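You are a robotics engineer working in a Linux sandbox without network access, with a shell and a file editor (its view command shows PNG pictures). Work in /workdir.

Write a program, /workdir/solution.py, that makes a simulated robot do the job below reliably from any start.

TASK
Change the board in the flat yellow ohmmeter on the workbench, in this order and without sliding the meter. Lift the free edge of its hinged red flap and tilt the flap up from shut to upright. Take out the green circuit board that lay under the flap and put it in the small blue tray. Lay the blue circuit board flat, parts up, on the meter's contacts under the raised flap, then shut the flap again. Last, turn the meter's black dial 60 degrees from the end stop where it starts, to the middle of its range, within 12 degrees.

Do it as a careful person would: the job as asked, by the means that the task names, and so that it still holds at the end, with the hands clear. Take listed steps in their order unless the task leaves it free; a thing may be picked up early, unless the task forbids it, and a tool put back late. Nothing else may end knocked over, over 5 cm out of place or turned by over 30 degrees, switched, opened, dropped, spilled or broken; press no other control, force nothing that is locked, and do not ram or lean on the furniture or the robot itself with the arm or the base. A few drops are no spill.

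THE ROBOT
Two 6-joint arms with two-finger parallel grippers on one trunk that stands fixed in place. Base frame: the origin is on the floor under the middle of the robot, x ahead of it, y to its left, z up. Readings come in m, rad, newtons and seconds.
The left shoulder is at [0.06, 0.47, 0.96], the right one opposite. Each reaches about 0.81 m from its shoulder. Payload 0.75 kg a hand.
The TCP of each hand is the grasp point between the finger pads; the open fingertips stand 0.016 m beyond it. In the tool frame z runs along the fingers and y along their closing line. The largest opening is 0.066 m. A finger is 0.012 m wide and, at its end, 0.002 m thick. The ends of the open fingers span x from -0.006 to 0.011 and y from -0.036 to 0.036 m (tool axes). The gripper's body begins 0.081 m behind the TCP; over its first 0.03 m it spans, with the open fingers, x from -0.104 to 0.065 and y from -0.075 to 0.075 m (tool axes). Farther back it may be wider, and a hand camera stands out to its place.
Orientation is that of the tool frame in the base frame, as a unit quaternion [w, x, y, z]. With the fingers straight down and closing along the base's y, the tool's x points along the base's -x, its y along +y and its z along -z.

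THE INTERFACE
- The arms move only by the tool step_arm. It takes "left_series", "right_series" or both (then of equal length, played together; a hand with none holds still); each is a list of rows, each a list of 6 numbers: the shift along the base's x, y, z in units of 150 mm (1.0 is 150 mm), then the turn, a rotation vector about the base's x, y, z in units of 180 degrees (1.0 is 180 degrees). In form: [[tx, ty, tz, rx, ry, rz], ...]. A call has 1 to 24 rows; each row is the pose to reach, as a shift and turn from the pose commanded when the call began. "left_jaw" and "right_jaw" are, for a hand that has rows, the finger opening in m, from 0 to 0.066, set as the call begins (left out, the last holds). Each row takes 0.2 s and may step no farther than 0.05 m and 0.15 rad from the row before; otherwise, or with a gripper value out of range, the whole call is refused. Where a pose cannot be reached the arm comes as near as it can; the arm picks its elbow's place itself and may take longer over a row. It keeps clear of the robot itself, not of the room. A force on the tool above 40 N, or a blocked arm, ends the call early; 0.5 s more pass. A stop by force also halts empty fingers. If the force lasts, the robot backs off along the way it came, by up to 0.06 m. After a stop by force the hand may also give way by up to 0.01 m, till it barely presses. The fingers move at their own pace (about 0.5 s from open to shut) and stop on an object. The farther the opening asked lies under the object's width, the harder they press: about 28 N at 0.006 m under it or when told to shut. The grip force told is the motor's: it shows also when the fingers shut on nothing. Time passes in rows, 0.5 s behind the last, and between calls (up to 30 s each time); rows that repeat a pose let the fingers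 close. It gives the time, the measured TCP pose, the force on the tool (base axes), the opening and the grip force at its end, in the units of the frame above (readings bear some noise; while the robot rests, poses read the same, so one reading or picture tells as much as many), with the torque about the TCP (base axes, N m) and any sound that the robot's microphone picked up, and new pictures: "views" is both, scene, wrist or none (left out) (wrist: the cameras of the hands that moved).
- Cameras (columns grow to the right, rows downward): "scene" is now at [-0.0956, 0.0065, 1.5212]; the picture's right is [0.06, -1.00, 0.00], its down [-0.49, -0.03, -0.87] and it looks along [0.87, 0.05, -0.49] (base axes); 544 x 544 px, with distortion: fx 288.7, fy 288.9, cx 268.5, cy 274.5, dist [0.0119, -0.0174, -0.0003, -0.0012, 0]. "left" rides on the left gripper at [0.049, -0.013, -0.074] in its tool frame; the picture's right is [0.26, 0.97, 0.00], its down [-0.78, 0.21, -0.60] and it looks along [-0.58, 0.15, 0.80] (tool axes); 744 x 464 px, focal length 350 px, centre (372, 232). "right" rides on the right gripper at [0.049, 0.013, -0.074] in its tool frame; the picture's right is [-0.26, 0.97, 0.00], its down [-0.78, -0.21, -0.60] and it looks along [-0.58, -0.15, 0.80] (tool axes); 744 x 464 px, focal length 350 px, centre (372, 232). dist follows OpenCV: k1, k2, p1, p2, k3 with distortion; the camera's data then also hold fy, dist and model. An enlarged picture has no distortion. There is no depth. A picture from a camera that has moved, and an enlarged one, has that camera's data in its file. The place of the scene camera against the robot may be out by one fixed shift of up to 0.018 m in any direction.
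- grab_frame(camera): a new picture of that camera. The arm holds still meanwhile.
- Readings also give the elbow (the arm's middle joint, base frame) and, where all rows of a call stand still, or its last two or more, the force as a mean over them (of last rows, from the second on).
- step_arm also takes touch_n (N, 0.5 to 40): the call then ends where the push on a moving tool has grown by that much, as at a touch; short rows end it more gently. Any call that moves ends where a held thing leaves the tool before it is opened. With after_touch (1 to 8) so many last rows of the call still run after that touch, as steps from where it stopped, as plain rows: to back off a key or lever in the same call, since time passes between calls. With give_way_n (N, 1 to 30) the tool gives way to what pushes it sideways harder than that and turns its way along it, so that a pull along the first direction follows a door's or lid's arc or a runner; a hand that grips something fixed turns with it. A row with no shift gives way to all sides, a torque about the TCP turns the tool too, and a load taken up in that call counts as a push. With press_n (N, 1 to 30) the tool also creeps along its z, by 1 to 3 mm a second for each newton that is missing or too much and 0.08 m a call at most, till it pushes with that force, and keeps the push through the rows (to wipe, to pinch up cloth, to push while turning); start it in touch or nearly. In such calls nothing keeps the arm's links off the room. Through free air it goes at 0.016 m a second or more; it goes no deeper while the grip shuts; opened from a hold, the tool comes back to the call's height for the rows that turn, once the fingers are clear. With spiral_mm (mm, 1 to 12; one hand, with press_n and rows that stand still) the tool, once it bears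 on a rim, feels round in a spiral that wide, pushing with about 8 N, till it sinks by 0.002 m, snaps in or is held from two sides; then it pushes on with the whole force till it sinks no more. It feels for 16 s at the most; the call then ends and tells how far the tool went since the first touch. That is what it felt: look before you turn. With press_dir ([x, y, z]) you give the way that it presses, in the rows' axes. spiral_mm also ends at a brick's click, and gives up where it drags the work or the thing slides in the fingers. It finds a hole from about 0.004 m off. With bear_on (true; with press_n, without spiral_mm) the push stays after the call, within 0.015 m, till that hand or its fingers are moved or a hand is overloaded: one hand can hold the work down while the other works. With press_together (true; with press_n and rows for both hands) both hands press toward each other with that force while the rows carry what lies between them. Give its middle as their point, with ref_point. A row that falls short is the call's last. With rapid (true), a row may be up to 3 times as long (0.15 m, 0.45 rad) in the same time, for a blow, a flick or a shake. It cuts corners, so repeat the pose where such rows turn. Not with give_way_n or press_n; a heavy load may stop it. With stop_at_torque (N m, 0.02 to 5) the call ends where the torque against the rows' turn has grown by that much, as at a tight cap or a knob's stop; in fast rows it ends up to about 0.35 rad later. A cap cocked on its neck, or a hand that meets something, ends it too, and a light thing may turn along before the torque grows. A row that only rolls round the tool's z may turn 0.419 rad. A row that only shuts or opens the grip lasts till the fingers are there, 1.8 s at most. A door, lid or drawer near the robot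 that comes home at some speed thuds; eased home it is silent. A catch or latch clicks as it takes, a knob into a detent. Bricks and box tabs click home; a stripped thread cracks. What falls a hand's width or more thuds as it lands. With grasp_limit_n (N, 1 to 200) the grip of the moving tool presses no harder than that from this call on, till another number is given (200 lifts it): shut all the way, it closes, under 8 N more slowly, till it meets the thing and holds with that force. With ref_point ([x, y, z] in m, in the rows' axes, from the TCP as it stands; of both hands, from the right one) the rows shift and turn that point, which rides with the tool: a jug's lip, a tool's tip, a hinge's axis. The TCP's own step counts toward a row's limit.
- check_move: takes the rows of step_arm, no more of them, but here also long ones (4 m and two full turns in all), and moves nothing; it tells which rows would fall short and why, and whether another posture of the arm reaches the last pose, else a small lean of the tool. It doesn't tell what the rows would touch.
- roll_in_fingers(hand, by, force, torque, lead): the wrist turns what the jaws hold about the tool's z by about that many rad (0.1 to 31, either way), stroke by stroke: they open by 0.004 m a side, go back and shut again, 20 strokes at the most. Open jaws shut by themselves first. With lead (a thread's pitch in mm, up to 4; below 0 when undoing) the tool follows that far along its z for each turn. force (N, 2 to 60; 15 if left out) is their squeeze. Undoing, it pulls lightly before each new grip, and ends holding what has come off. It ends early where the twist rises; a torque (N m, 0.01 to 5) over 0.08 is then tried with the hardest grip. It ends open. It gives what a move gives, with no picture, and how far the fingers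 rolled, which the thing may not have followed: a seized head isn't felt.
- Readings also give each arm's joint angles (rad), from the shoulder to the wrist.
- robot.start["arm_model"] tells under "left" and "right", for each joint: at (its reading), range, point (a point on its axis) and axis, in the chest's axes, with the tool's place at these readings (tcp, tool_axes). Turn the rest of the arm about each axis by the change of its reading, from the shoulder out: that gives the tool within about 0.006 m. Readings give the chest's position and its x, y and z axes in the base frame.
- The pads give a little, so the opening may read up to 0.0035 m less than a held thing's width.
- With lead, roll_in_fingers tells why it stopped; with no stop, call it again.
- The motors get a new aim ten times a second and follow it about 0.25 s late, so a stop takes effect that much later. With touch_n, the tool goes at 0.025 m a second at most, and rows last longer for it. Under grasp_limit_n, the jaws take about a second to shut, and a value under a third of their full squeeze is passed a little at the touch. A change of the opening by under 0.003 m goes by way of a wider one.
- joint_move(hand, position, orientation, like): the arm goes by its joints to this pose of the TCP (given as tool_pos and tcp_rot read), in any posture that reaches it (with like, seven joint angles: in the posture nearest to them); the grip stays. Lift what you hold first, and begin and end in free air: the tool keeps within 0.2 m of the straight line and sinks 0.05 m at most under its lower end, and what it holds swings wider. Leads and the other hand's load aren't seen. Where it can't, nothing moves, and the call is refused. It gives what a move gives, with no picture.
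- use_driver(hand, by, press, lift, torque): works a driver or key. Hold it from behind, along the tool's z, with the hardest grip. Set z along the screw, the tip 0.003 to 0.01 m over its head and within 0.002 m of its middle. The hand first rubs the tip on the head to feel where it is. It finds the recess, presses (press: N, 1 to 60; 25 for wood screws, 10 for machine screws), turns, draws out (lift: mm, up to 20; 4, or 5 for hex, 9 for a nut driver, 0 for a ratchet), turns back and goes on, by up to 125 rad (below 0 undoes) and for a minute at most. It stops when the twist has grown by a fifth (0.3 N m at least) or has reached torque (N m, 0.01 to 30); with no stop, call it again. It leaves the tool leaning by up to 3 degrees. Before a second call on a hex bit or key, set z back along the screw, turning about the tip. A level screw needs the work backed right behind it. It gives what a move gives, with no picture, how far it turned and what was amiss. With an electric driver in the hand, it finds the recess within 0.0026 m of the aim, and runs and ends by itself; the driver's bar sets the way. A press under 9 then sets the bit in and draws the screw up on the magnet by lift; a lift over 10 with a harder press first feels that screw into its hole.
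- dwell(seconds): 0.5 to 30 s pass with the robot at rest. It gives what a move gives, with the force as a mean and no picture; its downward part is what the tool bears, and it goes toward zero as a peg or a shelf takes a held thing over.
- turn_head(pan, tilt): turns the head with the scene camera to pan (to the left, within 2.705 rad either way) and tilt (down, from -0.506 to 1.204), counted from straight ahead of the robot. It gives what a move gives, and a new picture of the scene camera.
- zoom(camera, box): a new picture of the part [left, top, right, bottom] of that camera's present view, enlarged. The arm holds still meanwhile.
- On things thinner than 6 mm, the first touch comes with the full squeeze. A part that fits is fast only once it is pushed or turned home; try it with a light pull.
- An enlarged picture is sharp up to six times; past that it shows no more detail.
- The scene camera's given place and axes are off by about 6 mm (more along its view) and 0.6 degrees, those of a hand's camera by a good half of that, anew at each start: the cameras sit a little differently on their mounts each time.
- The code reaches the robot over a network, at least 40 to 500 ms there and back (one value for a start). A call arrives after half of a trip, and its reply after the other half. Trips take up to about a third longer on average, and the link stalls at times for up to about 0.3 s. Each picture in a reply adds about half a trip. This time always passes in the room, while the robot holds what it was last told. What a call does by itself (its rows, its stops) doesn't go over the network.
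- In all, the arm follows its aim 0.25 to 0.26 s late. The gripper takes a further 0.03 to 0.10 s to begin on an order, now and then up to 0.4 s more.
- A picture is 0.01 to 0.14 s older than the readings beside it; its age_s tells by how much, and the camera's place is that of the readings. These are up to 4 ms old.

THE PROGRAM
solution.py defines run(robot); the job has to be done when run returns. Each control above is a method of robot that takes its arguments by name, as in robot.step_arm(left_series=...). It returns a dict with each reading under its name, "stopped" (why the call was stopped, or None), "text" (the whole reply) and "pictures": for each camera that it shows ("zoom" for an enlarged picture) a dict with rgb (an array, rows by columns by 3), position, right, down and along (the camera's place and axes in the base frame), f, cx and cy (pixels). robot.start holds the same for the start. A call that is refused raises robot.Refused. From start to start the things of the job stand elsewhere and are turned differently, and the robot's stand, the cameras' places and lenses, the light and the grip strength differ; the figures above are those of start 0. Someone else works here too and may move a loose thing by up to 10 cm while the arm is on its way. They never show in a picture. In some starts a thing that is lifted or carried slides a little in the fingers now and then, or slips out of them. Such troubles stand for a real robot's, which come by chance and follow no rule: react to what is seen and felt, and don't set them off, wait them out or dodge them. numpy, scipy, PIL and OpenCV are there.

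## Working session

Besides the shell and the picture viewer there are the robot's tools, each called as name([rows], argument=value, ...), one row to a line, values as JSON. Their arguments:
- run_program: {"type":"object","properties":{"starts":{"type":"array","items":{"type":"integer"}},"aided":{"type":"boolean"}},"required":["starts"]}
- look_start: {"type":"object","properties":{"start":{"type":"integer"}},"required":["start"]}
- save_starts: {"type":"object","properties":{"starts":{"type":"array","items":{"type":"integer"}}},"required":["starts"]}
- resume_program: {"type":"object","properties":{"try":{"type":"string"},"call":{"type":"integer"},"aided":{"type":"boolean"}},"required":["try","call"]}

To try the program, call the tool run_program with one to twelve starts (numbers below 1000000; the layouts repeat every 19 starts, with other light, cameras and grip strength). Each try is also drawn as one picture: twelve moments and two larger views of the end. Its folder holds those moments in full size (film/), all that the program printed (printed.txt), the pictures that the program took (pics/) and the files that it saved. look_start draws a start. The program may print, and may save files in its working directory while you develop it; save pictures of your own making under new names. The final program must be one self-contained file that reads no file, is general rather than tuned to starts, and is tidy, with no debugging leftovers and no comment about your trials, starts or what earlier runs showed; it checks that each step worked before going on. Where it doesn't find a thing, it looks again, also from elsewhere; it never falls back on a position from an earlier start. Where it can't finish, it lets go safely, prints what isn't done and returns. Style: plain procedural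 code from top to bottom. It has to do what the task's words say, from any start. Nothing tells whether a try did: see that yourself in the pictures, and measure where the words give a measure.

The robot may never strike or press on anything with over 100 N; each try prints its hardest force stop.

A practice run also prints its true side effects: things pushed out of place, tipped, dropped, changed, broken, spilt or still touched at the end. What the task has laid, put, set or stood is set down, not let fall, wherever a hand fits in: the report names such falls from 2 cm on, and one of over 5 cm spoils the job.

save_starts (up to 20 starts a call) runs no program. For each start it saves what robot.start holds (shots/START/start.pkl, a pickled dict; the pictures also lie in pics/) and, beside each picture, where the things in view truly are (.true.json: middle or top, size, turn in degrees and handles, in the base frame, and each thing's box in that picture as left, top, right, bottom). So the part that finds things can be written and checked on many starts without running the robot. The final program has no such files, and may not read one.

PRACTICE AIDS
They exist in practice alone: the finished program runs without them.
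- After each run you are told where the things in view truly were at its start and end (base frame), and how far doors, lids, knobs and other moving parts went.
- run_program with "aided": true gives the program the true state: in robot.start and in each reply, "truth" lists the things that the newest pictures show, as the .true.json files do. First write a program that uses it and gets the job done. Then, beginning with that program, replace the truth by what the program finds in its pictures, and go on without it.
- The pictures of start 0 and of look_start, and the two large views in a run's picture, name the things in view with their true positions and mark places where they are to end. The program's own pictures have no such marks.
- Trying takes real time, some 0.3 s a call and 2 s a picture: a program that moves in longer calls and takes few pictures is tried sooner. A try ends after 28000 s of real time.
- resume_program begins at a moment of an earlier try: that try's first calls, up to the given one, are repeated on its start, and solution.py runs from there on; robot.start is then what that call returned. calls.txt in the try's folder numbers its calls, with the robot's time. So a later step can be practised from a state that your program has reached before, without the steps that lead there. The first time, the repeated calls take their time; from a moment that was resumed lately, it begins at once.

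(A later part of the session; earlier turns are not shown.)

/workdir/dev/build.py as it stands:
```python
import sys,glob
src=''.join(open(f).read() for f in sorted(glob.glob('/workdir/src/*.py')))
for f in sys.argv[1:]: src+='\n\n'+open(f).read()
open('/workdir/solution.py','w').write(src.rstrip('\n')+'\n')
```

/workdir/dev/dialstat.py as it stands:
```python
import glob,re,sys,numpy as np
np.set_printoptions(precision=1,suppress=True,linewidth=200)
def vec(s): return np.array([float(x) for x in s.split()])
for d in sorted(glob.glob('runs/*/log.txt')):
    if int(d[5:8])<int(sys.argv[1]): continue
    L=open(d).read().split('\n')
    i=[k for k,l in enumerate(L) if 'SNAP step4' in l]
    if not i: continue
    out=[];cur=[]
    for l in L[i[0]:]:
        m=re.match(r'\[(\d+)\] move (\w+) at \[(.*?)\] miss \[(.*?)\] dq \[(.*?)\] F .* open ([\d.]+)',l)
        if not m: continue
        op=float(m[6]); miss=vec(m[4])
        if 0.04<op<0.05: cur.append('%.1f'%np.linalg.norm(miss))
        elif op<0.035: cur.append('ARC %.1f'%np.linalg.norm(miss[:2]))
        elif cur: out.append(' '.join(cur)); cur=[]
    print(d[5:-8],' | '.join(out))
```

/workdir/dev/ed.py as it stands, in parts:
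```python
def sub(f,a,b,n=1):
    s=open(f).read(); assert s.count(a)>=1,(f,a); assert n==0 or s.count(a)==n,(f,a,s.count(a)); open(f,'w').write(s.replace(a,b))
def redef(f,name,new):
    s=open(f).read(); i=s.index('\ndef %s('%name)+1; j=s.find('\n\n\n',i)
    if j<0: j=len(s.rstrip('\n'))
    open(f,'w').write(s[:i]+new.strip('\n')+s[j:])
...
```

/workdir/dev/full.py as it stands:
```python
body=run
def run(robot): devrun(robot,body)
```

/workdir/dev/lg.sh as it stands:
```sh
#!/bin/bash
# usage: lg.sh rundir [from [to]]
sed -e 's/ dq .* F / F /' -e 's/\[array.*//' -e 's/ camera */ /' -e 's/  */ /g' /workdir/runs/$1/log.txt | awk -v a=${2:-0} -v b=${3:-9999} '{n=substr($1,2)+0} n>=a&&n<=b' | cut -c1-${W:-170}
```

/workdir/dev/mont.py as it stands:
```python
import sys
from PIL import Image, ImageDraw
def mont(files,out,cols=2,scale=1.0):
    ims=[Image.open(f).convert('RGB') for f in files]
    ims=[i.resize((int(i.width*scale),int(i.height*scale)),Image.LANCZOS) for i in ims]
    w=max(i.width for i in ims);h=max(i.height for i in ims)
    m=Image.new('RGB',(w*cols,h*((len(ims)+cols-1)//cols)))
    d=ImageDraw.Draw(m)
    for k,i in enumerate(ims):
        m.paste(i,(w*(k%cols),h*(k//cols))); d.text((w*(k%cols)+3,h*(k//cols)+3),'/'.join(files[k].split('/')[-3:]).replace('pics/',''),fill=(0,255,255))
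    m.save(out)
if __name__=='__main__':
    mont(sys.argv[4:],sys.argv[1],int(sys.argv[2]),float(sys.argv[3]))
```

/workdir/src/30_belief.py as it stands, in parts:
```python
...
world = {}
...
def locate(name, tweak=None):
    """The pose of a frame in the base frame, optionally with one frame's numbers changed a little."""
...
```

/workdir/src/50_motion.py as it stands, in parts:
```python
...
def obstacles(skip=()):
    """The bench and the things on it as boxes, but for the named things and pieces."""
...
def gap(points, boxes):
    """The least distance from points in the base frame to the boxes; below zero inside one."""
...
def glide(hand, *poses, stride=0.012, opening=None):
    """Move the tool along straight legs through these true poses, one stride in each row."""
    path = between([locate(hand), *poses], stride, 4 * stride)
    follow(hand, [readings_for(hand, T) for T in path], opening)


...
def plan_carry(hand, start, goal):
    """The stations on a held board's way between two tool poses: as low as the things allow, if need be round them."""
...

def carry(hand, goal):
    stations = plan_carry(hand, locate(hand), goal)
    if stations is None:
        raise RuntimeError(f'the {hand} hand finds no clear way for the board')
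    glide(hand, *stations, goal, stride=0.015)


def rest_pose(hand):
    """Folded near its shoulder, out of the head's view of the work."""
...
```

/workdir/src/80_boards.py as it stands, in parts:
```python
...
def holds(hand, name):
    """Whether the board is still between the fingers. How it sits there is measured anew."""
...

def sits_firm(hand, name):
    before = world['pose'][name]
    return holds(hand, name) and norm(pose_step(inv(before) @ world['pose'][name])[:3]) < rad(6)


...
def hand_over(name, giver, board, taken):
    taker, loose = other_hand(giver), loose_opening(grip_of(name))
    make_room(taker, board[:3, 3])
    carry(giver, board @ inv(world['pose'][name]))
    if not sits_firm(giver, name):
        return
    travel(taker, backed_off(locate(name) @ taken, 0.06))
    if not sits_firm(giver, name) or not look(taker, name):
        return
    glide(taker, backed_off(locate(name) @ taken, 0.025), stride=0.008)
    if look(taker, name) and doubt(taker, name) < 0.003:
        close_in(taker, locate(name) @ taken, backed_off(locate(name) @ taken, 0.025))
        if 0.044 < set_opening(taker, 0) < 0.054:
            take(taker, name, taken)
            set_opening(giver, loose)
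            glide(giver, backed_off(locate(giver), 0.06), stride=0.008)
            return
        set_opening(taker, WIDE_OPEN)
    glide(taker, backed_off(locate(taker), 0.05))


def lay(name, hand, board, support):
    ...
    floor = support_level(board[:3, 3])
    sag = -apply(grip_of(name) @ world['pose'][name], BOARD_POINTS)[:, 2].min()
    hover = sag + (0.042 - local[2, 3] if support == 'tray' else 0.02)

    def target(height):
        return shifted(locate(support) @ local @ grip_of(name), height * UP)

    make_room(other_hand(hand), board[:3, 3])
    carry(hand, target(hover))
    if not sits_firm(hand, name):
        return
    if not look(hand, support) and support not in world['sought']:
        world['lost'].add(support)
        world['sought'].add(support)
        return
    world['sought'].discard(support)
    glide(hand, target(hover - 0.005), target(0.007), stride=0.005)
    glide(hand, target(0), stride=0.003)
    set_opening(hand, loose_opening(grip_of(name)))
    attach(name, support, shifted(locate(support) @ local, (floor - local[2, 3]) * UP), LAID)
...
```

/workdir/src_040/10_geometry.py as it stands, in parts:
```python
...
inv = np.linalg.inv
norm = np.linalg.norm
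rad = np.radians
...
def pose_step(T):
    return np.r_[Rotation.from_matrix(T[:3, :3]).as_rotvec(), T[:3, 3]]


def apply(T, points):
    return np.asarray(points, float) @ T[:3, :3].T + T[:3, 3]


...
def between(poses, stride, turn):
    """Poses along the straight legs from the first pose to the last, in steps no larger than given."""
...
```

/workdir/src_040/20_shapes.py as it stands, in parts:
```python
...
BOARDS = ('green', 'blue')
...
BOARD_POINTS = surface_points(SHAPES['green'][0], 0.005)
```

View /workdir/runs/041_start307/film.png

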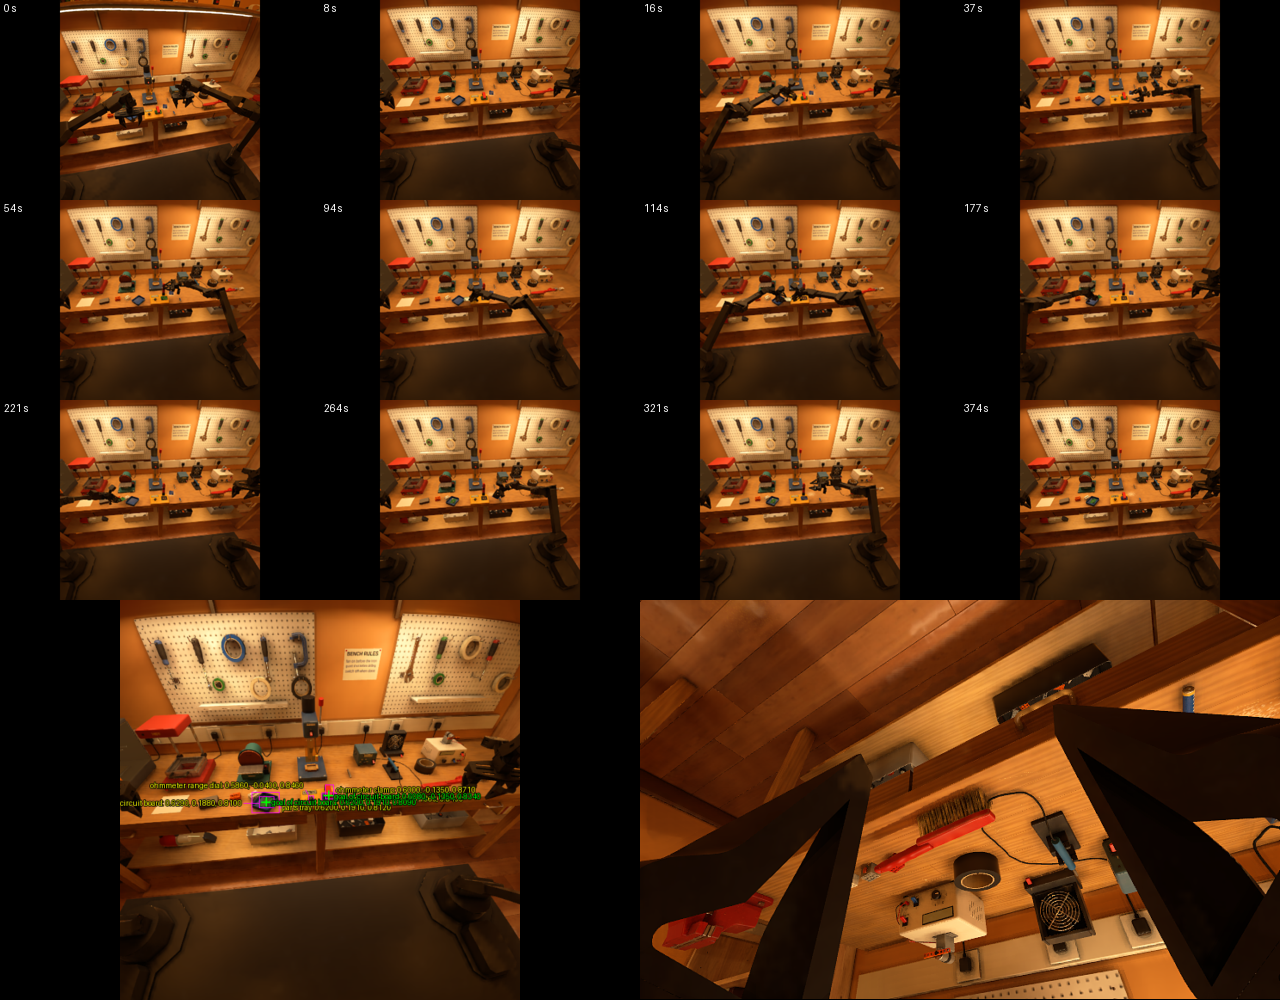

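```bash
cd /workdir/runs/041_start307; ls o0[4-7]*; python3 /workdir/dev/mont.py /tmp/a.png 2 1 o043_green_l.jpg o045_green_l.jpg o050_green_l.jpg o053_green_l.jpg o056_green_l.jpg o060_tray_l.jpg
```

```text
o040_green_r.jpg
o040_meter_r.jpg
o042_green_r.jpg
o042_meter_r.jpg
o043_green_l.jpg
o043_meter_l.jpg
o045_green_l.jpg
o045_meter_l.jpg
o050_green_l.jpg
o050_meter_l.jpg
o053_green_l.jpg
o053_meter_l.jpg
o054_green_l.jpg
o054_meter_l.jpg
o056_green_l.jpg
o056_meter_l.jpg
o057_green_l.jpg
o057_meter_l.jpg
o059_green_l.jpg
o059_meter_l.jpg
o060_meter_l.jpg
o060_tray_l.jpg
o061_tray_s.jpg
o067_tray_s.jpg
o069_tray_s.jpg
o070_green_l.jpg
o070_meter_l.jpg
o072_green_l.jpg
o072_meter_l.jpg
o073_meter_l.jpg
o073_tray_l.jpg
o078_green_l.jpg
o078_meter_l.jpg
o078_tray_l.jpg
```

View /tmp/a.png

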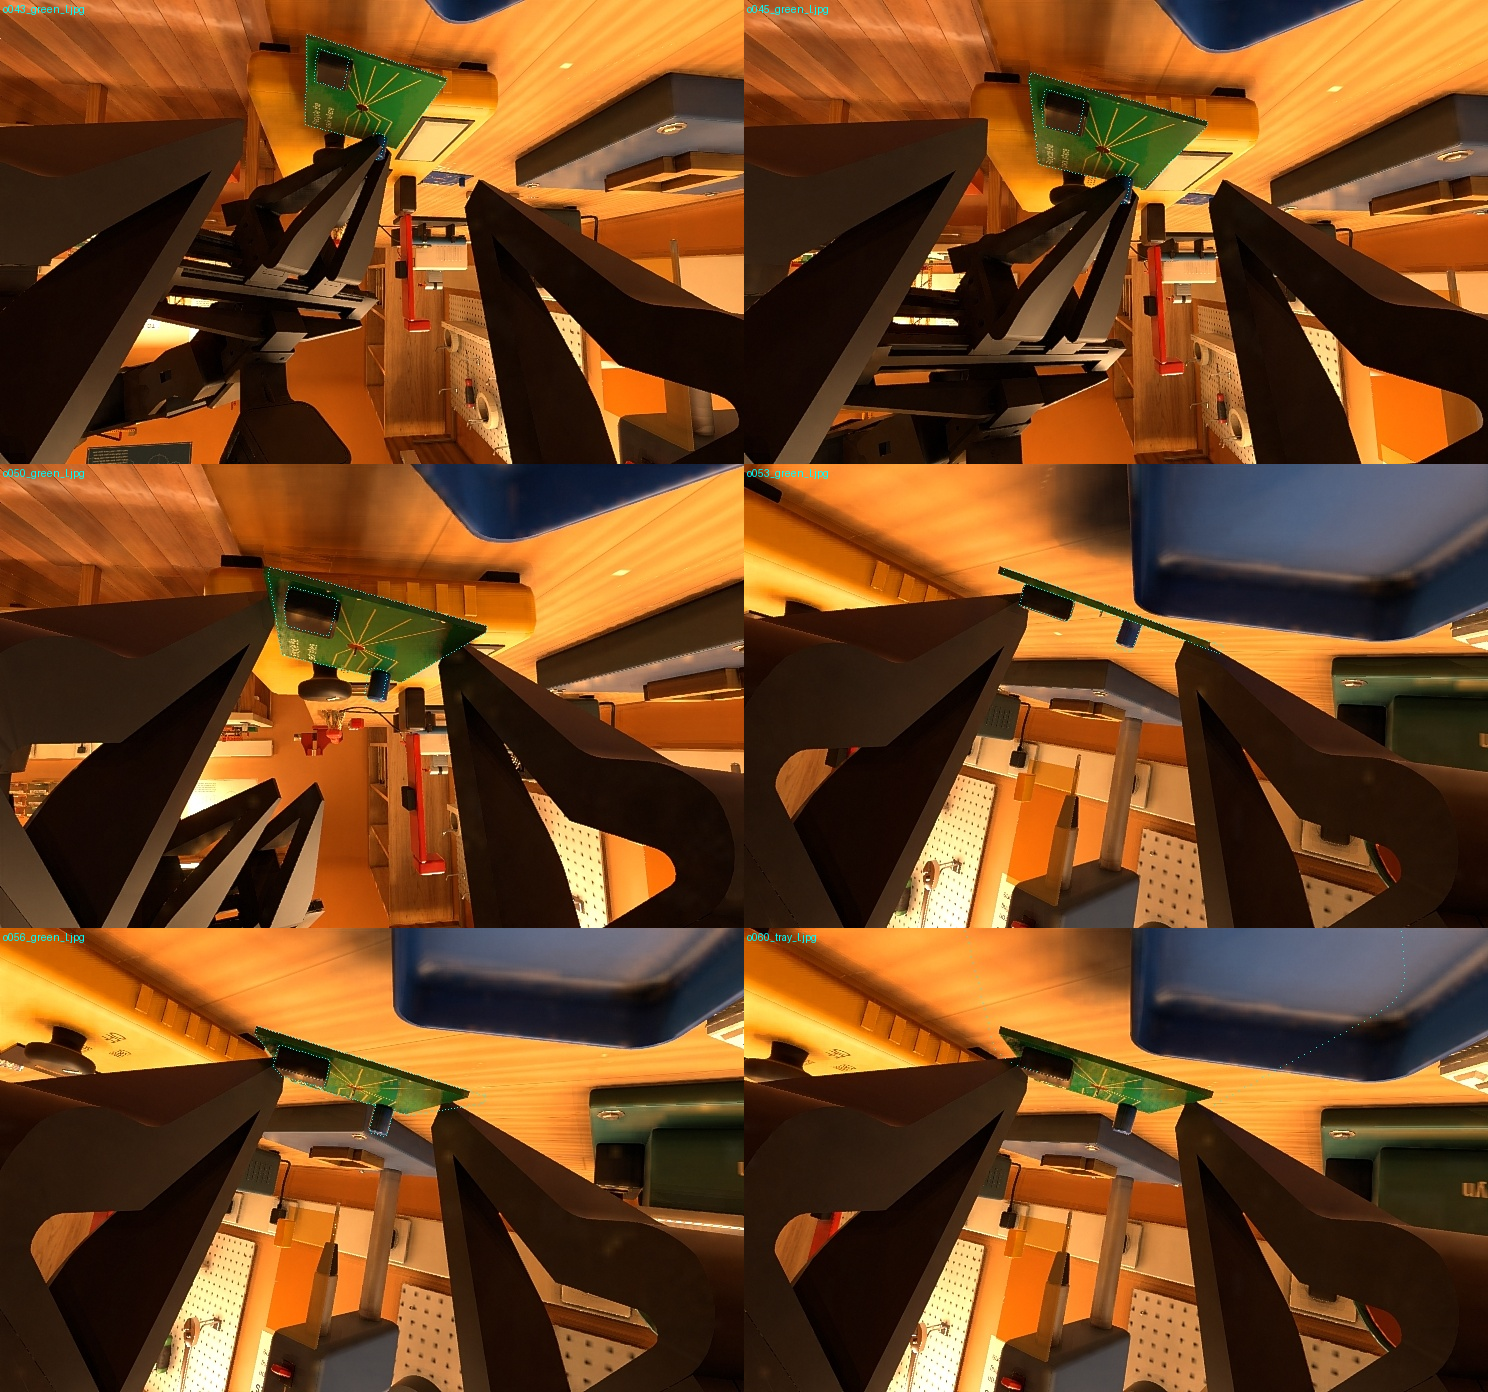

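```bash
cd /workdir; sed -n 1,60p src/20_shapes.py; sed -n 1,186p src/80_boards.py
```

```text
# ---------------------------------------------------------------- shapes (tables in mm)
# The meter's frame lies on the bench under its middle, x toward the hinge, y toward the dial's side.
# A board's frame lies under its middle, x along its length.

PAD = np.array([0, -50, 34]) * MM
HINGE = np.array([48, -50, 70]) * MM
UPRIGHT = rad(93)
SHUT = rad(2.6)
KNOB = np.array([-22, 45, 48]) * MM
MARK_HEIGHT = 53.1 * MM
BOARD_THICKNESS = 1.6 * MM
CAPACITOR = np.array([25, 12.7, 1.6]) * MM
CHIP = np.array([-25.1, -15.4, 1.6]) * MM
CHIP_TOP = np.array([[x, y, 6.3] for x in (-29.5, -26.5, -23.5, -20.5) for y in (-18.5, -16.5, -14.5, -12.5)]) * MM
HALF_SIZE = {'meter': np.array([70, 95]) * MM, 'tray': np.array([52, 47]) * MM}
TRAY_FLOOR = np.array([0, 0, 3.5]) * MM
FINGER_CORNER = np.array([8.4, 0, 16]) * MM
BOARDS = ('green', 'blue')
THINGS = ('meter', 'tray') + BOARDS
NOUN = {'meter': 'meter', 'tray': 'tray', 'green': 'green board', 'blue': 'blue board'}


def box(x0, x1, y0, y1, z0, z1, rounding=0.0):
    signs = np.array(list(itertools.product((-1, 1), repeat=3)))
    low, high = np.array([x0, y0, z0]), np.array([x1, y1, z1])
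    corners = (low + high) / 2 + signs * ((high - low) / 2 - rounding)
    bulges = np.array(list(itertools.product((0, 1), repeat=3))[1:], float)
    bulges /= norm(bulges, axis=1)[:, None]
    return np.unique((corners[:, None] + rounding * signs[:, None] * bulges).reshape(-1, 3), axis=0) * MM


def disc(x, y, *rings):
    """Points of a round, upright body, from its (radius, height) rings."""
    a = np.linspace(0, 2 * np.pi, 20, endpoint=False)
    return np.vstack([np.c_[x + r * np.cos(a), y + r * np.sin(a), np.full(len(a), z)] for r, z in rings]) * MM


def part(name, points, colour=None):
    """A convex piece of a thing. One without a colour only hides others."""
    hull = ConvexHull(points)
    return {'name': name, 'points': points, 'colour': colour, 'faces': points[hull.simplices],
            'planes': np.unique(hull.equations.round(7), axis=0)}


def moved_part(piece, T):
    normals = piece['planes'][:, :3] @ T[:3, :3].T
    planes = np.c_[normals, piece['planes'][:, 3] - normals @ T[:3, 3]]
    return {**piece, 'points': apply(T, piece['points']), 'planes': planes}


def board_shape(colour):
    x, y, z = CAPACITOR / MM
    return [part('plate', box(-35, 35, -25, 25, 0, z), colour),
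            part('capacitor', disc(x, y, (3.6, z), (3.6, 12), (2.6, 13)), 'blue'),
            part('chip', box(-31.7, -18.5, -20.8, -9.9, z, 6.3), 'black')]


FLAP_SHAPE = [part('flap', box(-93, 2, -14, 14, -3, 3, 2), 'red'),
              part('tab', box(-103, -93, -10, 10, -2.6, 18, 2), 'red'),
              part('foot', box(-56, -40, -9, 9, -10, -3))]
# ---------------------------------------------------------------- the boards
# A board is taken by its capacitor, which can be gripped from any side, or failing that by its chip. Where that arm
# cannot reach the goal, the other hand takes it over by its edges. A grip is a tool pose in the board's frame.

GOAL = {'green': 'tray', 'blue': 'meter'}
TILTS = rad(np.arange(25, 62, 4))
IN_HAND = (0.04, 0.04, 0.06, 0.0015, 0.0015, 0.0015)
GRIP_POINT = np.array([6, 0, 13]) * MM
LAID = (0.01, 0.01, 0.08, 0.003, 0.003, 0.0007)
HANDLES = [(CAPACITOR + 0.002 * UP, rad(np.arange(0, 360, 5))),
           (CHIP, rad(np.add.outer((0, 90, 180, 270), (-10, 0, 10)).ravel()))]


def grip_at(place, azimuth, tilt):
    """The grip that has the fingers' lowest corners on either side of this place on a board."""
    axes = pointing(azimuth, tilt)
    return pose(axes, place - axes @ FINGER_CORNER)


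def loose_opening(grip):
    """The opening at which a grip just lets go: of the capacitor, of the chip or of the edges."""
    across = apply(grip, FINGER_CORNER)[1]
    return 0.022 if across > CAPACITOR[1] / 2 else 0.026 if across < CHIP[1] / 2 else 0.056


def tilt_cost(tilt):
    return ((tilt - rad(33)) / rad(18)) ** 2


def resting_places(name):
    """The poses that a board may be let go in, each with a cost for being askew, off centre or not quite down."""
    support = locate(GOAL[name])
    if name == 'blue':
        return [(0, support @ pose(rot_z(yaw), PAD)) for yaw in rad([-90, 90])]
    yaws = rad(np.arange(0, 360, 7.5))
    return [(3 * wrap(yaw, np.pi / 2) ** 2 + 50 * abs(shift) + 300 * lift,
             support @ pose(rot_z(yaw), TRAY_FLOOR) @ pose(position=(shift, 0, lift)))
            for yaw, shift, lift in itertools.product(yaws, (-0.006, 0, 0.006), (0, 0.004, 0.008))]


def parking_places(name):
    """Poses on the pad for changing the grip on a board, each with a cost for the turn that is then left to do."""
    period = np.pi if name == 'blue' else 2 * np.pi
    return [(4 * abs(wrap(yaw + np.pi / 2, period)), locate('meter') @ pose(rot_z(yaw), PAD - (0.01, 0, 0)))
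            for yaw in rad(np.arange(0, 360, 10))]


def spare_places(name):
    """Poses for putting a board by: on the pad, or else beside the meter, well back from the bench's edge."""
    here = locate(name)[:3, 3]
    grid = itertools.product(rad(np.arange(0, 360, 15)), (0.03, 0.06), (1, -1), np.arange(0.15, 0.36, 0.04))
    spots = [locate('meter') @ pose(rot_z(yaw), (back, side * aside, 0)) for yaw, back, side, aside in grid]
    return parking_places(name) + [(20 + 10 * norm(T[:3, 3] - here), T) for T in spots if support_level(T[:3, 3]) == 0]


def plan_laying(name, hand, grip, places):
    """The best of these places to let go of a board in this grip, as (cost, pose). Turning it right round costs."""
    boxes = obstacles(skip=(name, 'bench', 'pad'))
    least_tip_height = 0.0 if loose_opening(grip) > 0.05 else BOARD_THICKNESS
    under = max(0, least_tip_height - apply(grip, FINGER_CORNER)[2]) * UP

    def further(board):
        T = board @ grip
        cost = strain(hand, T, backed_off(T, 0.05), shifted(T, 0.04 * UP))
        if cost == np.inf:
            return cost
        room = min(hand_gap(T, loose_opening(grip), boxes), gap(apply(board, BOARD_POINTS + 0.004 * UP), boxes))
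        return cost + room_cost(room, 0.006, 0.002) + clutter_cost(T)

    wrists = np.array([board for _, board in places]) @ backed_off(grip, HAND_LENGTH)[:, 3]
    near = norm(wrists[:, :3] - SHOULDER[hand], axis=1) < WRIST_REACH + 0.01
    heading = locate(name)[:3, 0]
    places = [(cost + 10 * max(0, -0.4 - heading @ board[:3, 0]), shifted(board, under))
              for cost, board in itertools.compress(places, near)]
    return cheapest([(cost, functools.partial(further, board), board) for cost, board in places])


def edge_grips(name, hand):
    """The edge grips in which a hand can take a board to its goal, with their costs."""
    places = resting_places(name)
    grips = [(tilt_cost(tilt), grip_at((-0.016 * np.cos(azimuth), 0, -0.0035), azimuth, tilt))
             for azimuth in (0, np.pi) for tilt in TILTS]
    grips = [(cost + plan_laying(name, hand, grip, places)[0], grip) for cost, grip in grips]
    return [(cost, grip) for cost, grip in grips if cost < np.inf]


def plan_meeting(name, giver, grip, taker_grips):
    """Where to hold a board for the other hand, low over the bench, as (cost, (board pose, the taker's grip))."""
    taker = other_hand(giver)
    loose = loose_opening(grip)
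    taker_grips = [(cost + room_cost(gap_between_hands(taken, WIDE_OPEN, grip, loose), 0.022, 0.008), taken)
                   for cost, taken in taker_grips]
    taker_grips = sorted((entry for entry in taker_grips if entry[0] < np.inf), key=lambda entry: entry[0])[:2]
    boxes = obstacles(skip=(name,))
    meter = locate('meter')

    def further(board, taken):
        room = gap(apply(board, BOARD_POINTS), boxes)
        room = min(room, hand_gap(board @ grip, loose, boxes)) if room > 0.01 else room
        room = min(room, hand_gap(board @ taken, WIDE_OPEN, boxes)) if room > 0.01 else room
        return room_cost(room, 0.018, 0.01)

    options = []
    headings = rad([40, 50, 60, 70] if taker_grips else [])
    for back, side, lean, heading in itertools.product(
            (-0.03, -0.01), np.arange(-0.06, 0.22, 0.02), rad([0, 12, 24]), headings):
        yaw = heading * (1 if giver == 'right' else -1) - bearing(grip[:3, 2])
        board = pose(rot_y(-lean) @ rot_z(yaw), apply(meter, (back, side, 0.07)))
        giver_cost = strain(giver, board @ grip, backed_off(board @ grip, 0.05))
        for cost, taken in taker_grips if giver_cost < np.inf else []:
            cost += giver_cost + strain(taker, board @ taken, backed_off(board @ taken, 0.06)) - 20 * back + 2 * lean
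            for rise in (-0.03, -0.015, 0, 0.015):
                raised = shifted(board, rise * UP)
                options.append((cost + 30 * rise + 1, functools.partial(further, raised, taken), (raised, taken)))
    return cheapest(options, 8)


def plan_pick(name, least_room, handle, onward):
    """The best way to take a board by a handle, as (cost, (hand, grip)); onward gives the cost of what follows."""
    board, boxes = locate(name), obstacles(skip=(name, 'bench', 'pad'))

    def further(hand, grip):
        T = board @ grip
        cost = room_cost(hand_gap(T, loose_opening(grip), boxes), 0.006, least_room) + clutter_cost(T)
        return cost + onward(hand, grip)[0] if cost < np.inf else cost

    options = []
    place, azimuths = handle
    for hand, azimuth, tilt in itertools.product(HANDS, azimuths, TILTS):
        grip = grip_at(place, azimuth, tilt)
        T = board @ grip
        cost = strain(hand, T, backed_off(T, 0.05), shifted(T, 0.03 * UP)) + tilt_cost(tilt)
        options.append((cost, functools.partial(further, hand, grip), (hand, grip)))
    return cheapest(options)


def plan_route(name):
    """The hand and grip that bring a board to its goal: at one go, else by both hands, else via the pad."""
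    resting, parking = resting_places(name), parking_places(name)
    taker_grips = functools.lru_cache(functools.partial(edge_grips, name))
    routes = [lambda hand, grip: plan_laying(name, hand, grip, resting),
              lambda hand, grip: plan_meeting(name, hand, grip, taker_grips(other_hand(hand))),
              lambda hand, grip: plan_laying(name, hand, grip, parking)]
    for least_room, handle, onward in itertools.product((0.002, -0.001), HANDLES, routes):
        plan = plan_pick(name, least_room, handle, onward)[1]
        if plan is not None:
            return plan
    return None


def take(hand, name, grip):
    attach(name, hand, locate(name), IN_HAND)
    world['level'] = grip[2, :3]
    world['lost'].discard(name)


def turned_in_hand(board, turn):
    return pose(position=GRIP_POINT) @ small_pose(np.r_[turn, 0, 0, 0]) @ pose(position=-GRIP_POINT) @ board


def grip_of(name):
    """The tool's pose on a held board. A sag does not count, since the board rights itself as it is set down."""
    board = world['pose'][name]
    axis = np.cross(board[:3, 2], world['level'])
    sag = np.arctan2(norm(axis), board[:3, 2] @ world['level'])
    return inv(turned_in_hand(board, axis / (norm(axis) + 1e-9) * sag))


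def holds(hand, name):
    """Whether the board is still between the fingers. How it sits there is measured anew."""
    view = hand_view(hand)
    if opening_mm(hand) < 3:
        return False
    loosen(name, IN_HAND)
    sight('meter', view, GOOD_FIT)
    share, lesson = match(name, view)
    if share < GOOD_FIT:
        board = inv(grip_of(name))
        guesses = [locate(hand) @ turned_in_hand(turned_in_hand(board, yaw * world['level']), (0, sag, 0))
                   for yaw in rad(np.arange(-30, 31, 10)) for sag in rad(np.arange(-48, 49, 8))]
        if discover(name, view, hand, guesses, 1.5 * np.array(IN_HAND), max(FAIR_FIT, share + 0.1)):
            return True
    if share >= FAIR_FIT:
        correct(*lesson)
    else:
        sight(name, scene_view(locate(name)[:3, 3]), GOOD_FIT)
```

```bash
cd /workdir; W=170 dev/lg.sh 041_start308 36 48; python3 dev/dialstat.py 41
```

```text
[36] move left at [601.1 -46.2 863.2] miss [ 0. -0.3 -0.3] F [-21.1, 21.8, 4.3] open 0.0221
[37] sight meter left share 0.75 surprise 1.5 [-2.8 3. 7.7 0. 0.8 0. ]
[37] sight green left share 0.68 surprise 0.4 [-0.9 -0.8 -8.4 0.5 -0.3 -0.1]
[37] doubt left ('green',) 0.7114021775704925
[38] move left at [608.9 -55.5 853.6] miss [-0.5 -0.6 -0.8] F [-19.0, 17.5, 5.0] open 0.0221
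[40] move left at [608.7 -55.6 863.6] miss [-0.7 -0.1 -3. ] F [0.7, -1.0, -9.2] open 0.0061
[40] state green left
[41] sight meter left share 0.64 surprise 1.0 [-0.4 -0.4 -1.2 0.5 -0.7 0.9]
[41] sight green left share 0.60 surprise 1.0 [-13. 14.8 -25.6 1.4 0.4 1.2]
[42] STOP left stopped in row 2 (left hand): the force on the tool passed its limit at 40 N (the readings are from after the stop); the commanded pose is now the measured
[44] move left at [609.1 -55.5 886.9] miss [ 0.3 -0.2 -0.9] F [15.9, -15.9, -6.9] open 0.006
[44] state green left
[45] sight meter left share 0.61 surprise 1.7 [ 1.8 -0.6 -0.4 0.1 -0.9 -0.5]
[45] sight green left share 0.46 surprise 1.2 [ -2.9 -28.3 -14.1 -0.8 -1. -0.6]
[45] sight green left share 0.67 surprise 1.1 [ 0.4 -11.9 67.9 0.9 -1.3 -0.4]
[47] move left at [692. 226.3 862.2] miss [-1.2 0.4 -1.9] F [1.2, -2.2, 5.1] open 0.0065
[48] sight meter left share 0.00 surprise 0.0 [0. 0. 0. 0. 0. 0.]
[48] sight green left share 0.74 surprise 1.9 [ 6.7 -1.4 68.7 1.5 -1.5 -0.7]
041_start298 1.7 1.8 ARC 0.7 1.0 | 0.7 1.1 ARC 0.8 1.8
041_start299 2.2 2.3 1.9 2.2 ARC 1.4 1.0
041_start300 1.0 0.7 ARC 2.4 2.0 | 0.7 0.4 ARC 2.1 2.1
041_start301 2.0 0.8 ARC 1.1 2.6
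041_start302 0.2 1.4 ARC 1.3 1.5
041_start303 1.5 1.9 ARC 0.5 2.9 | 1.4 0.9 ARC 0.1 2.7 | 1.5 1.0 ARC 0.8 1.7
041_start304 3.3 2.2 1.8 1.5 ARC 1.0 2.0
041_start305 3.1 2.8 3.0 3.0 ARC 3.4 2.8
041_start306 1.5 1.3 ARC 1.9 1.7
041_start307 1.5 1.9 ARC 1.1 2.1
041_start308 0.4 1.2 ARC 1.3 1.4
041_start309 1.2 1.6 ARC 1.0 1.6
```

```bash
cd /workdir; cat > /tmp/e.py <<'EOF'
exec(open('dev/ed.py').read())
sub(M,'''def carry(hand, goal):
    stations = plan_carry(hand, locate(hand), goal)
    if stations is None:
        raise RuntimeError(f'the {hand} hand finds no clear way for the board')
    glide(hand, *stations, goal, stride=0.015)


''','')
redef(D,'sits_firm','''
def sits_firm(hand, name, seat):
    """Whether the board is still held, and has hardly turned from this pose in the hand."""
    return holds(hand, name) and norm(pose_step(inv(seat) @ world['pose'][name])[:3]) < rad(6)


def carry(hand, name, goal):
    """Take a held board to a tool pose, and say whether it sat firm all the way.

    A board that tips in the fingers can drag the tray along, so near the tray go in short legs and look after each.
    """
    stations = plan_carry(hand, locate(hand), goal)
    if stations is None:
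        raise RuntimeError(f'the {hand} hand finds no clear way for the board')
    seat, tray = world['pose'][name], obstacles(skip=('bench', 'meter') + BOARDS)
    path = between([locate(hand), *stations, goal], 0.014, 0.056)
    leg, unwatched = [], 0.0
    for last, T in zip([locate(hand)] + path, path):
        leg.append(T)
        if gap(apply(T @ seat, BOARD_POINTS), tray) < 0.035:
            unwatched += norm(((T - last) @ seat)[:2, 3])
        if unwatched > 0.018 or T is path[-1]:
            glide(hand, *leg, stride=0.015)
            if not sits_firm(hand, name, seat):
                return False
            leg, unwatched = [], 0.0
    return True
''')
sub(D,'''    carry(giver, board @ inv(world['pose'][name]))
    if not sits_firm(giver, name):
        return
''','''    if not carry(giver, name, board @ inv(world['pose'][name])):
        return
''')
sub(D,"if not sits_firm(giver, name) or","if not sits_firm(giver, name, world['pose'][name]) or")
sub(D,'''    carry(hand, target(hover))
    if not sits_firm(hand, name):
        return
''','''    if not carry(hand, name, target(hover)):
        return
''')
EOF
python3 /tmp/e.py; grep -n "carry(\|sits_firm\|hold_aside" src/*.py; python3 dev/final.py; cat src/60_looking.py
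```

```text
src/50_motion.py:229:def plan_carry(hand, start, goal):
src/50_motion.py:273:def hold_aside(hand, place, distance):
src/50_motion.py:279:    stations = plan_carry(hand, T, goal)
src/60_looking.py:76:        if load_of(hand) is not None and hold_aside(hand, place, distance):
src/80_boards.py:190:def sits_firm(hand, name, seat):
src/80_boards.py:195:def carry(hand, name, goal):
src/80_boards.py:200:    stations = plan_carry(hand, locate(hand), goal)
src/80_boards.py:212:            if not sits_firm(hand, name, seat):
src/80_boards.py:243:    if not carry(giver, name, board @ inv(world['pose'][name])):
src/80_boards.py:246:    if not sits_firm(giver, name, world['pose'][name]) or not look(taker, name):
src/80_boards.py:274:    if not carry(hand, name, target(hover)):
unused top-level: [] dups: []
glide undefined {'stride', 'opening'}
1794 lines; longest 120 ; odd blanks 0
# ---------------------------------------------------------------- looking

def scene_view(place=None):
    """A picture of the scene camera, enlarged round a place if one is given."""
    if place is None:
        return prepare(world['robot'].grab_frame(camera='scene')['pictures']['scene'], 'scene')
    lens = world['scene lens']
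    seen = apply(inv(locate('scene camera')), place)
    half = max(0.16 * lens['f'] / seen[2], 45)
    x, y = np.clip(project(lens, seen), half, np.array(lens['rgb'].shape[1::-1]) - half).tolist()
    reply = world['robot'].zoom(camera='scene', box=[x - half, y - half, x + half, y + half])
    return prepare(reply['pictures']['zoom'], 'scene')


def hand_view(hand):
    """A picture of a hand's camera. Open fingers in it show how the camera sits on the hand."""
    play(hand, [world['command'][hand]], views='wrist')
    picture = world['reply']['pictures'][hand]
    if opening_mm(hand) > 60:
        sight(hand, prepare(picture, hand), GOOD_FIT)
    return prepare(picture, hand)


def look(hand, *names):
    """Whether these things show where expected, to the hand or the head, and the hand is sure of its place."""
    view = hand_view(hand)
    for name in names:
        loosen(name, NUDGED * (name != 'meter' and world['parent'][name] not in HANDS))
    if 'meter' not in names:
        sight('meter', view, GOOD_FIT)
    hidden = [name for name in names if not sight(name, view)]
    seen = all(sight(name, scene_view(locate(name)[:3, 3])) for name in hidden)
    trace('doubt', hand, names, doubt(hand, names[0]) * 1000)
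    return seen and doubt(hand, names[0]) < 0.014


def face(pan, tilt):
    picture = note(world['robot'].turn_head(pan=float(pan), tilt=float(tilt)))['pictures']['scene']
    world['pose']['head'] = camera_pose(picture)
    world['scene lens'] = picture
    loosen('scene camera', (0.003,) * 3 + (0.004,) * 3)


def viewing_pose(hand, place, azimuth):
    """A tool pose from which the hand's camera sees a place from a good way off; None if there is none."""
    boxes = obstacles() + machine_zones()
    options = []
    for tilt, turn, distance in itertools.product(rad([15, 25, 35]), rad([0, -20, 20]), (0.2, 0.25, 0.3)):
        axes = pointing(azimuth + turn, tilt)
        mount = world['pose'][hand + ' camera']
        T = pose(axes, place - axes @ apply(mount, distance * np.array([0, -0.35, 0.94])))
        options.append((strain(hand, T) + abs(turn) + 2 * tilt + 5 * distance,
                        lambda T=T: room_cost(hand_gap(T, WIDE_OPEN, boxes), 0.05, 0.025), T))
    return cheapest(options)[1]


def get_bearings(hand):
    """Let a hand's camera see the meter from afar, which tells the arm's errors before it comes near anything."""
    place = locate('meter')[:3, 3]
    for turn in rad([0, 30, -30]):
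        T = viewing_pose(hand, place, bearing(place - SHOULDER[hand]) + turn)
        if T is not None:
            withdraw(other_hand(hand))
            travel(hand, T)
            if sight('meter', hand_view(hand), GOOD_FIT):
                return


def views_of(place):
    """Pictures of a place, the cheapest first: from the head, then with the arms aside, then from the free hands."""
    yield scene_view(place)
    for hand in HANDS:
        withdraw(hand)
    yield scene_view(place)
    for hand, distance in itertools.product(HANDS, (0.18, -0.18)):
        if load_of(hand) is not None and hold_aside(hand, place, distance):
            yield scene_view(place)
    for turn in rad([0, 30, -30]):
        for hand in sorted(HANDS, key=lambda hand: norm(place - SHOULDER[hand])):
            T = viewing_pose(hand, place, bearing(place - SHOULDER[hand]) + turn)
            if T is not None and load_of(hand) is None:
                withdraw(other_hand(hand))
                travel(hand, T)
                yield hand_view(hand)


def find(name):
    """Search the bench for a thing: round where it was last, then wherever its colour shows, then from the hands."""
    places = [locate(name)[:3, 3]] if known(name) else []
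    if places and spot(name, scene_view(places[0])):
        return
    for hand in HANDS:
        withdraw(hand)
    middle = locate('meter')[:3, 3] if known('meter') else apply(locate('head'), [0, 0, 0.9])
    blobs = sorted(blob_places(name, scene_view()), key=lambda place: norm(place - middle))
    views = []
    for place in places + blobs[:8]:
        views.append(scene_view(place))
        if spot(name, views[-1]):
            return
    if any(spot(name, view, thorough=True) for view in views[:2]):
        return
    if not any(load_of(hand) for hand in HANDS):
        places += [middle + side * locate('meter' if known('meter') else None)[:3, 1] for side in (0.2, -0.2, 0)]
    for place in places:
        for view in itertools.islice(views_of(place), 1, 5):
            if spot(name, view) or spot(name, view, thorough=True):
                return
            if name not in BOARDS and known(name) and sight(name, view):
                return
    raise RuntimeError(f'the {NOUN[name]} cannot be found')


def find_lost():
    """Find the things that were not where expected, after making sure of the meter, by which they are sought."""
    if world['lost'] - {'tray'}:
        world['lost'].add('meter')
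        if any(sight('meter', view) for view in itertools.islice(views_of(locate('meter')[:3, 3]), 2)):
            world['lost'].discard('meter')
    for name in THINGS:
        if name in world['lost']:
            find(name)
            world['lost'].discard(name)


def flap_angle_in(view):
    """The angle at which the flap shows in a picture of the meter; None if its free edge is hidden."""
    T = inv(locate(view['camera'])) @ locate('meter')
    others = SHAPES['meter'] + bystanders('meter', view)

    def fit(angle):
        pieces = [moved_part(piece, flap_pose(angle)) for piece in FLAP_SHAPE]
        points, normals, colours = outline(view, pieces, others, T, 4)
        if len(points) < 30:
            return 0.0, angle, 0.0
        pixels = project(view, apply(T, points))
        miss, found = nearest_edges(view, view['free'], pixels, normals, colours, 5)
        fits = found * np.exp(-0.5 * (miss / 2) ** 2)
        on_free_edge = norm((points - HINGE)[:, ::2], axis=1) > 0.1
        return fits.sum() / (sample(view['free'], pixels).sum() + 10), angle, fits[on_free_edge].sum()

    rough = max(map(fit, rad(np.arange(0, 103, 3))))[1]
    share, angle, edge_points = max(map(fit, rough + rad(np.arange(-2, 2.1, 0.5))))
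    trace('flap', view, share, angle, edge_points)
    return angle if share > 0.55 and edge_points > 3 else None


def dial_angle_in(view):
    """Where the white mark on the knob points in the meter's frame; None if it does not show."""
    T = inv(locate(view['camera'])) @ locate('meter')
    angles = rad(np.arange(-180, 180, 2))
    spokes = np.c_[np.cos(angles), np.sin(angles), 0 * angles][:, None] * np.linspace(0.005, 0.011, 7)[:, None]
    pixels = project(view, apply(T, spokes + np.r_[KNOB[:2], MARK_HEIGHT]))
    light = sample(view['smooth'][..., 1].copy(), pixels).mean(1)
    bright = np.maximum(light - (light.max() + np.median(light)) / 2, 0)
    pointer = bright @ np.exp(1j * angles) / (bright.sum() + 1e-9)
    trace('dial', view, light, pointer)
    if sample(view['free'], pixels).min() < 0.5 or light.max() < 1.6 * np.median(light) + 10 or abs(pointer) < 0.95:
        return None
    return np.angle(pointer)


def measure(what, angle_in):
    loosen('meter', NUDGED / 3)
    for view in views_of(apply(locate('meter'), HINGE / 2)):
        seen = sight('meter', view)
        if not seen:
            loosen('meter', 3 * NUDGED)
            seen = sight('meter', view) or spot('meter', view)
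        angle = angle_in(view) if seen else None
        if angle is not None:
            return angle
    raise RuntimeError(f'the {what} cannot be seen')


def measure_flap():
    world['flap shut'] = False
    angle = measure('flap', flap_angle_in)
    world['flap shut'] = angle < SHUT
    world['flap'] = 0.0 if world['flap shut'] else angle
    return world['flap']


def measure_dial():
    """The mark's angle, with the hands drawn back, since a glint on a finger looks much like the mark."""
    for hand in HANDS:
        attempt(withdraw, hand)
    return measure('dial', dial_angle_in)
```

```bash
cd /workdir; python3 dev/build.py dev/tail.py dev/full.py
```

```text
(no output)
```

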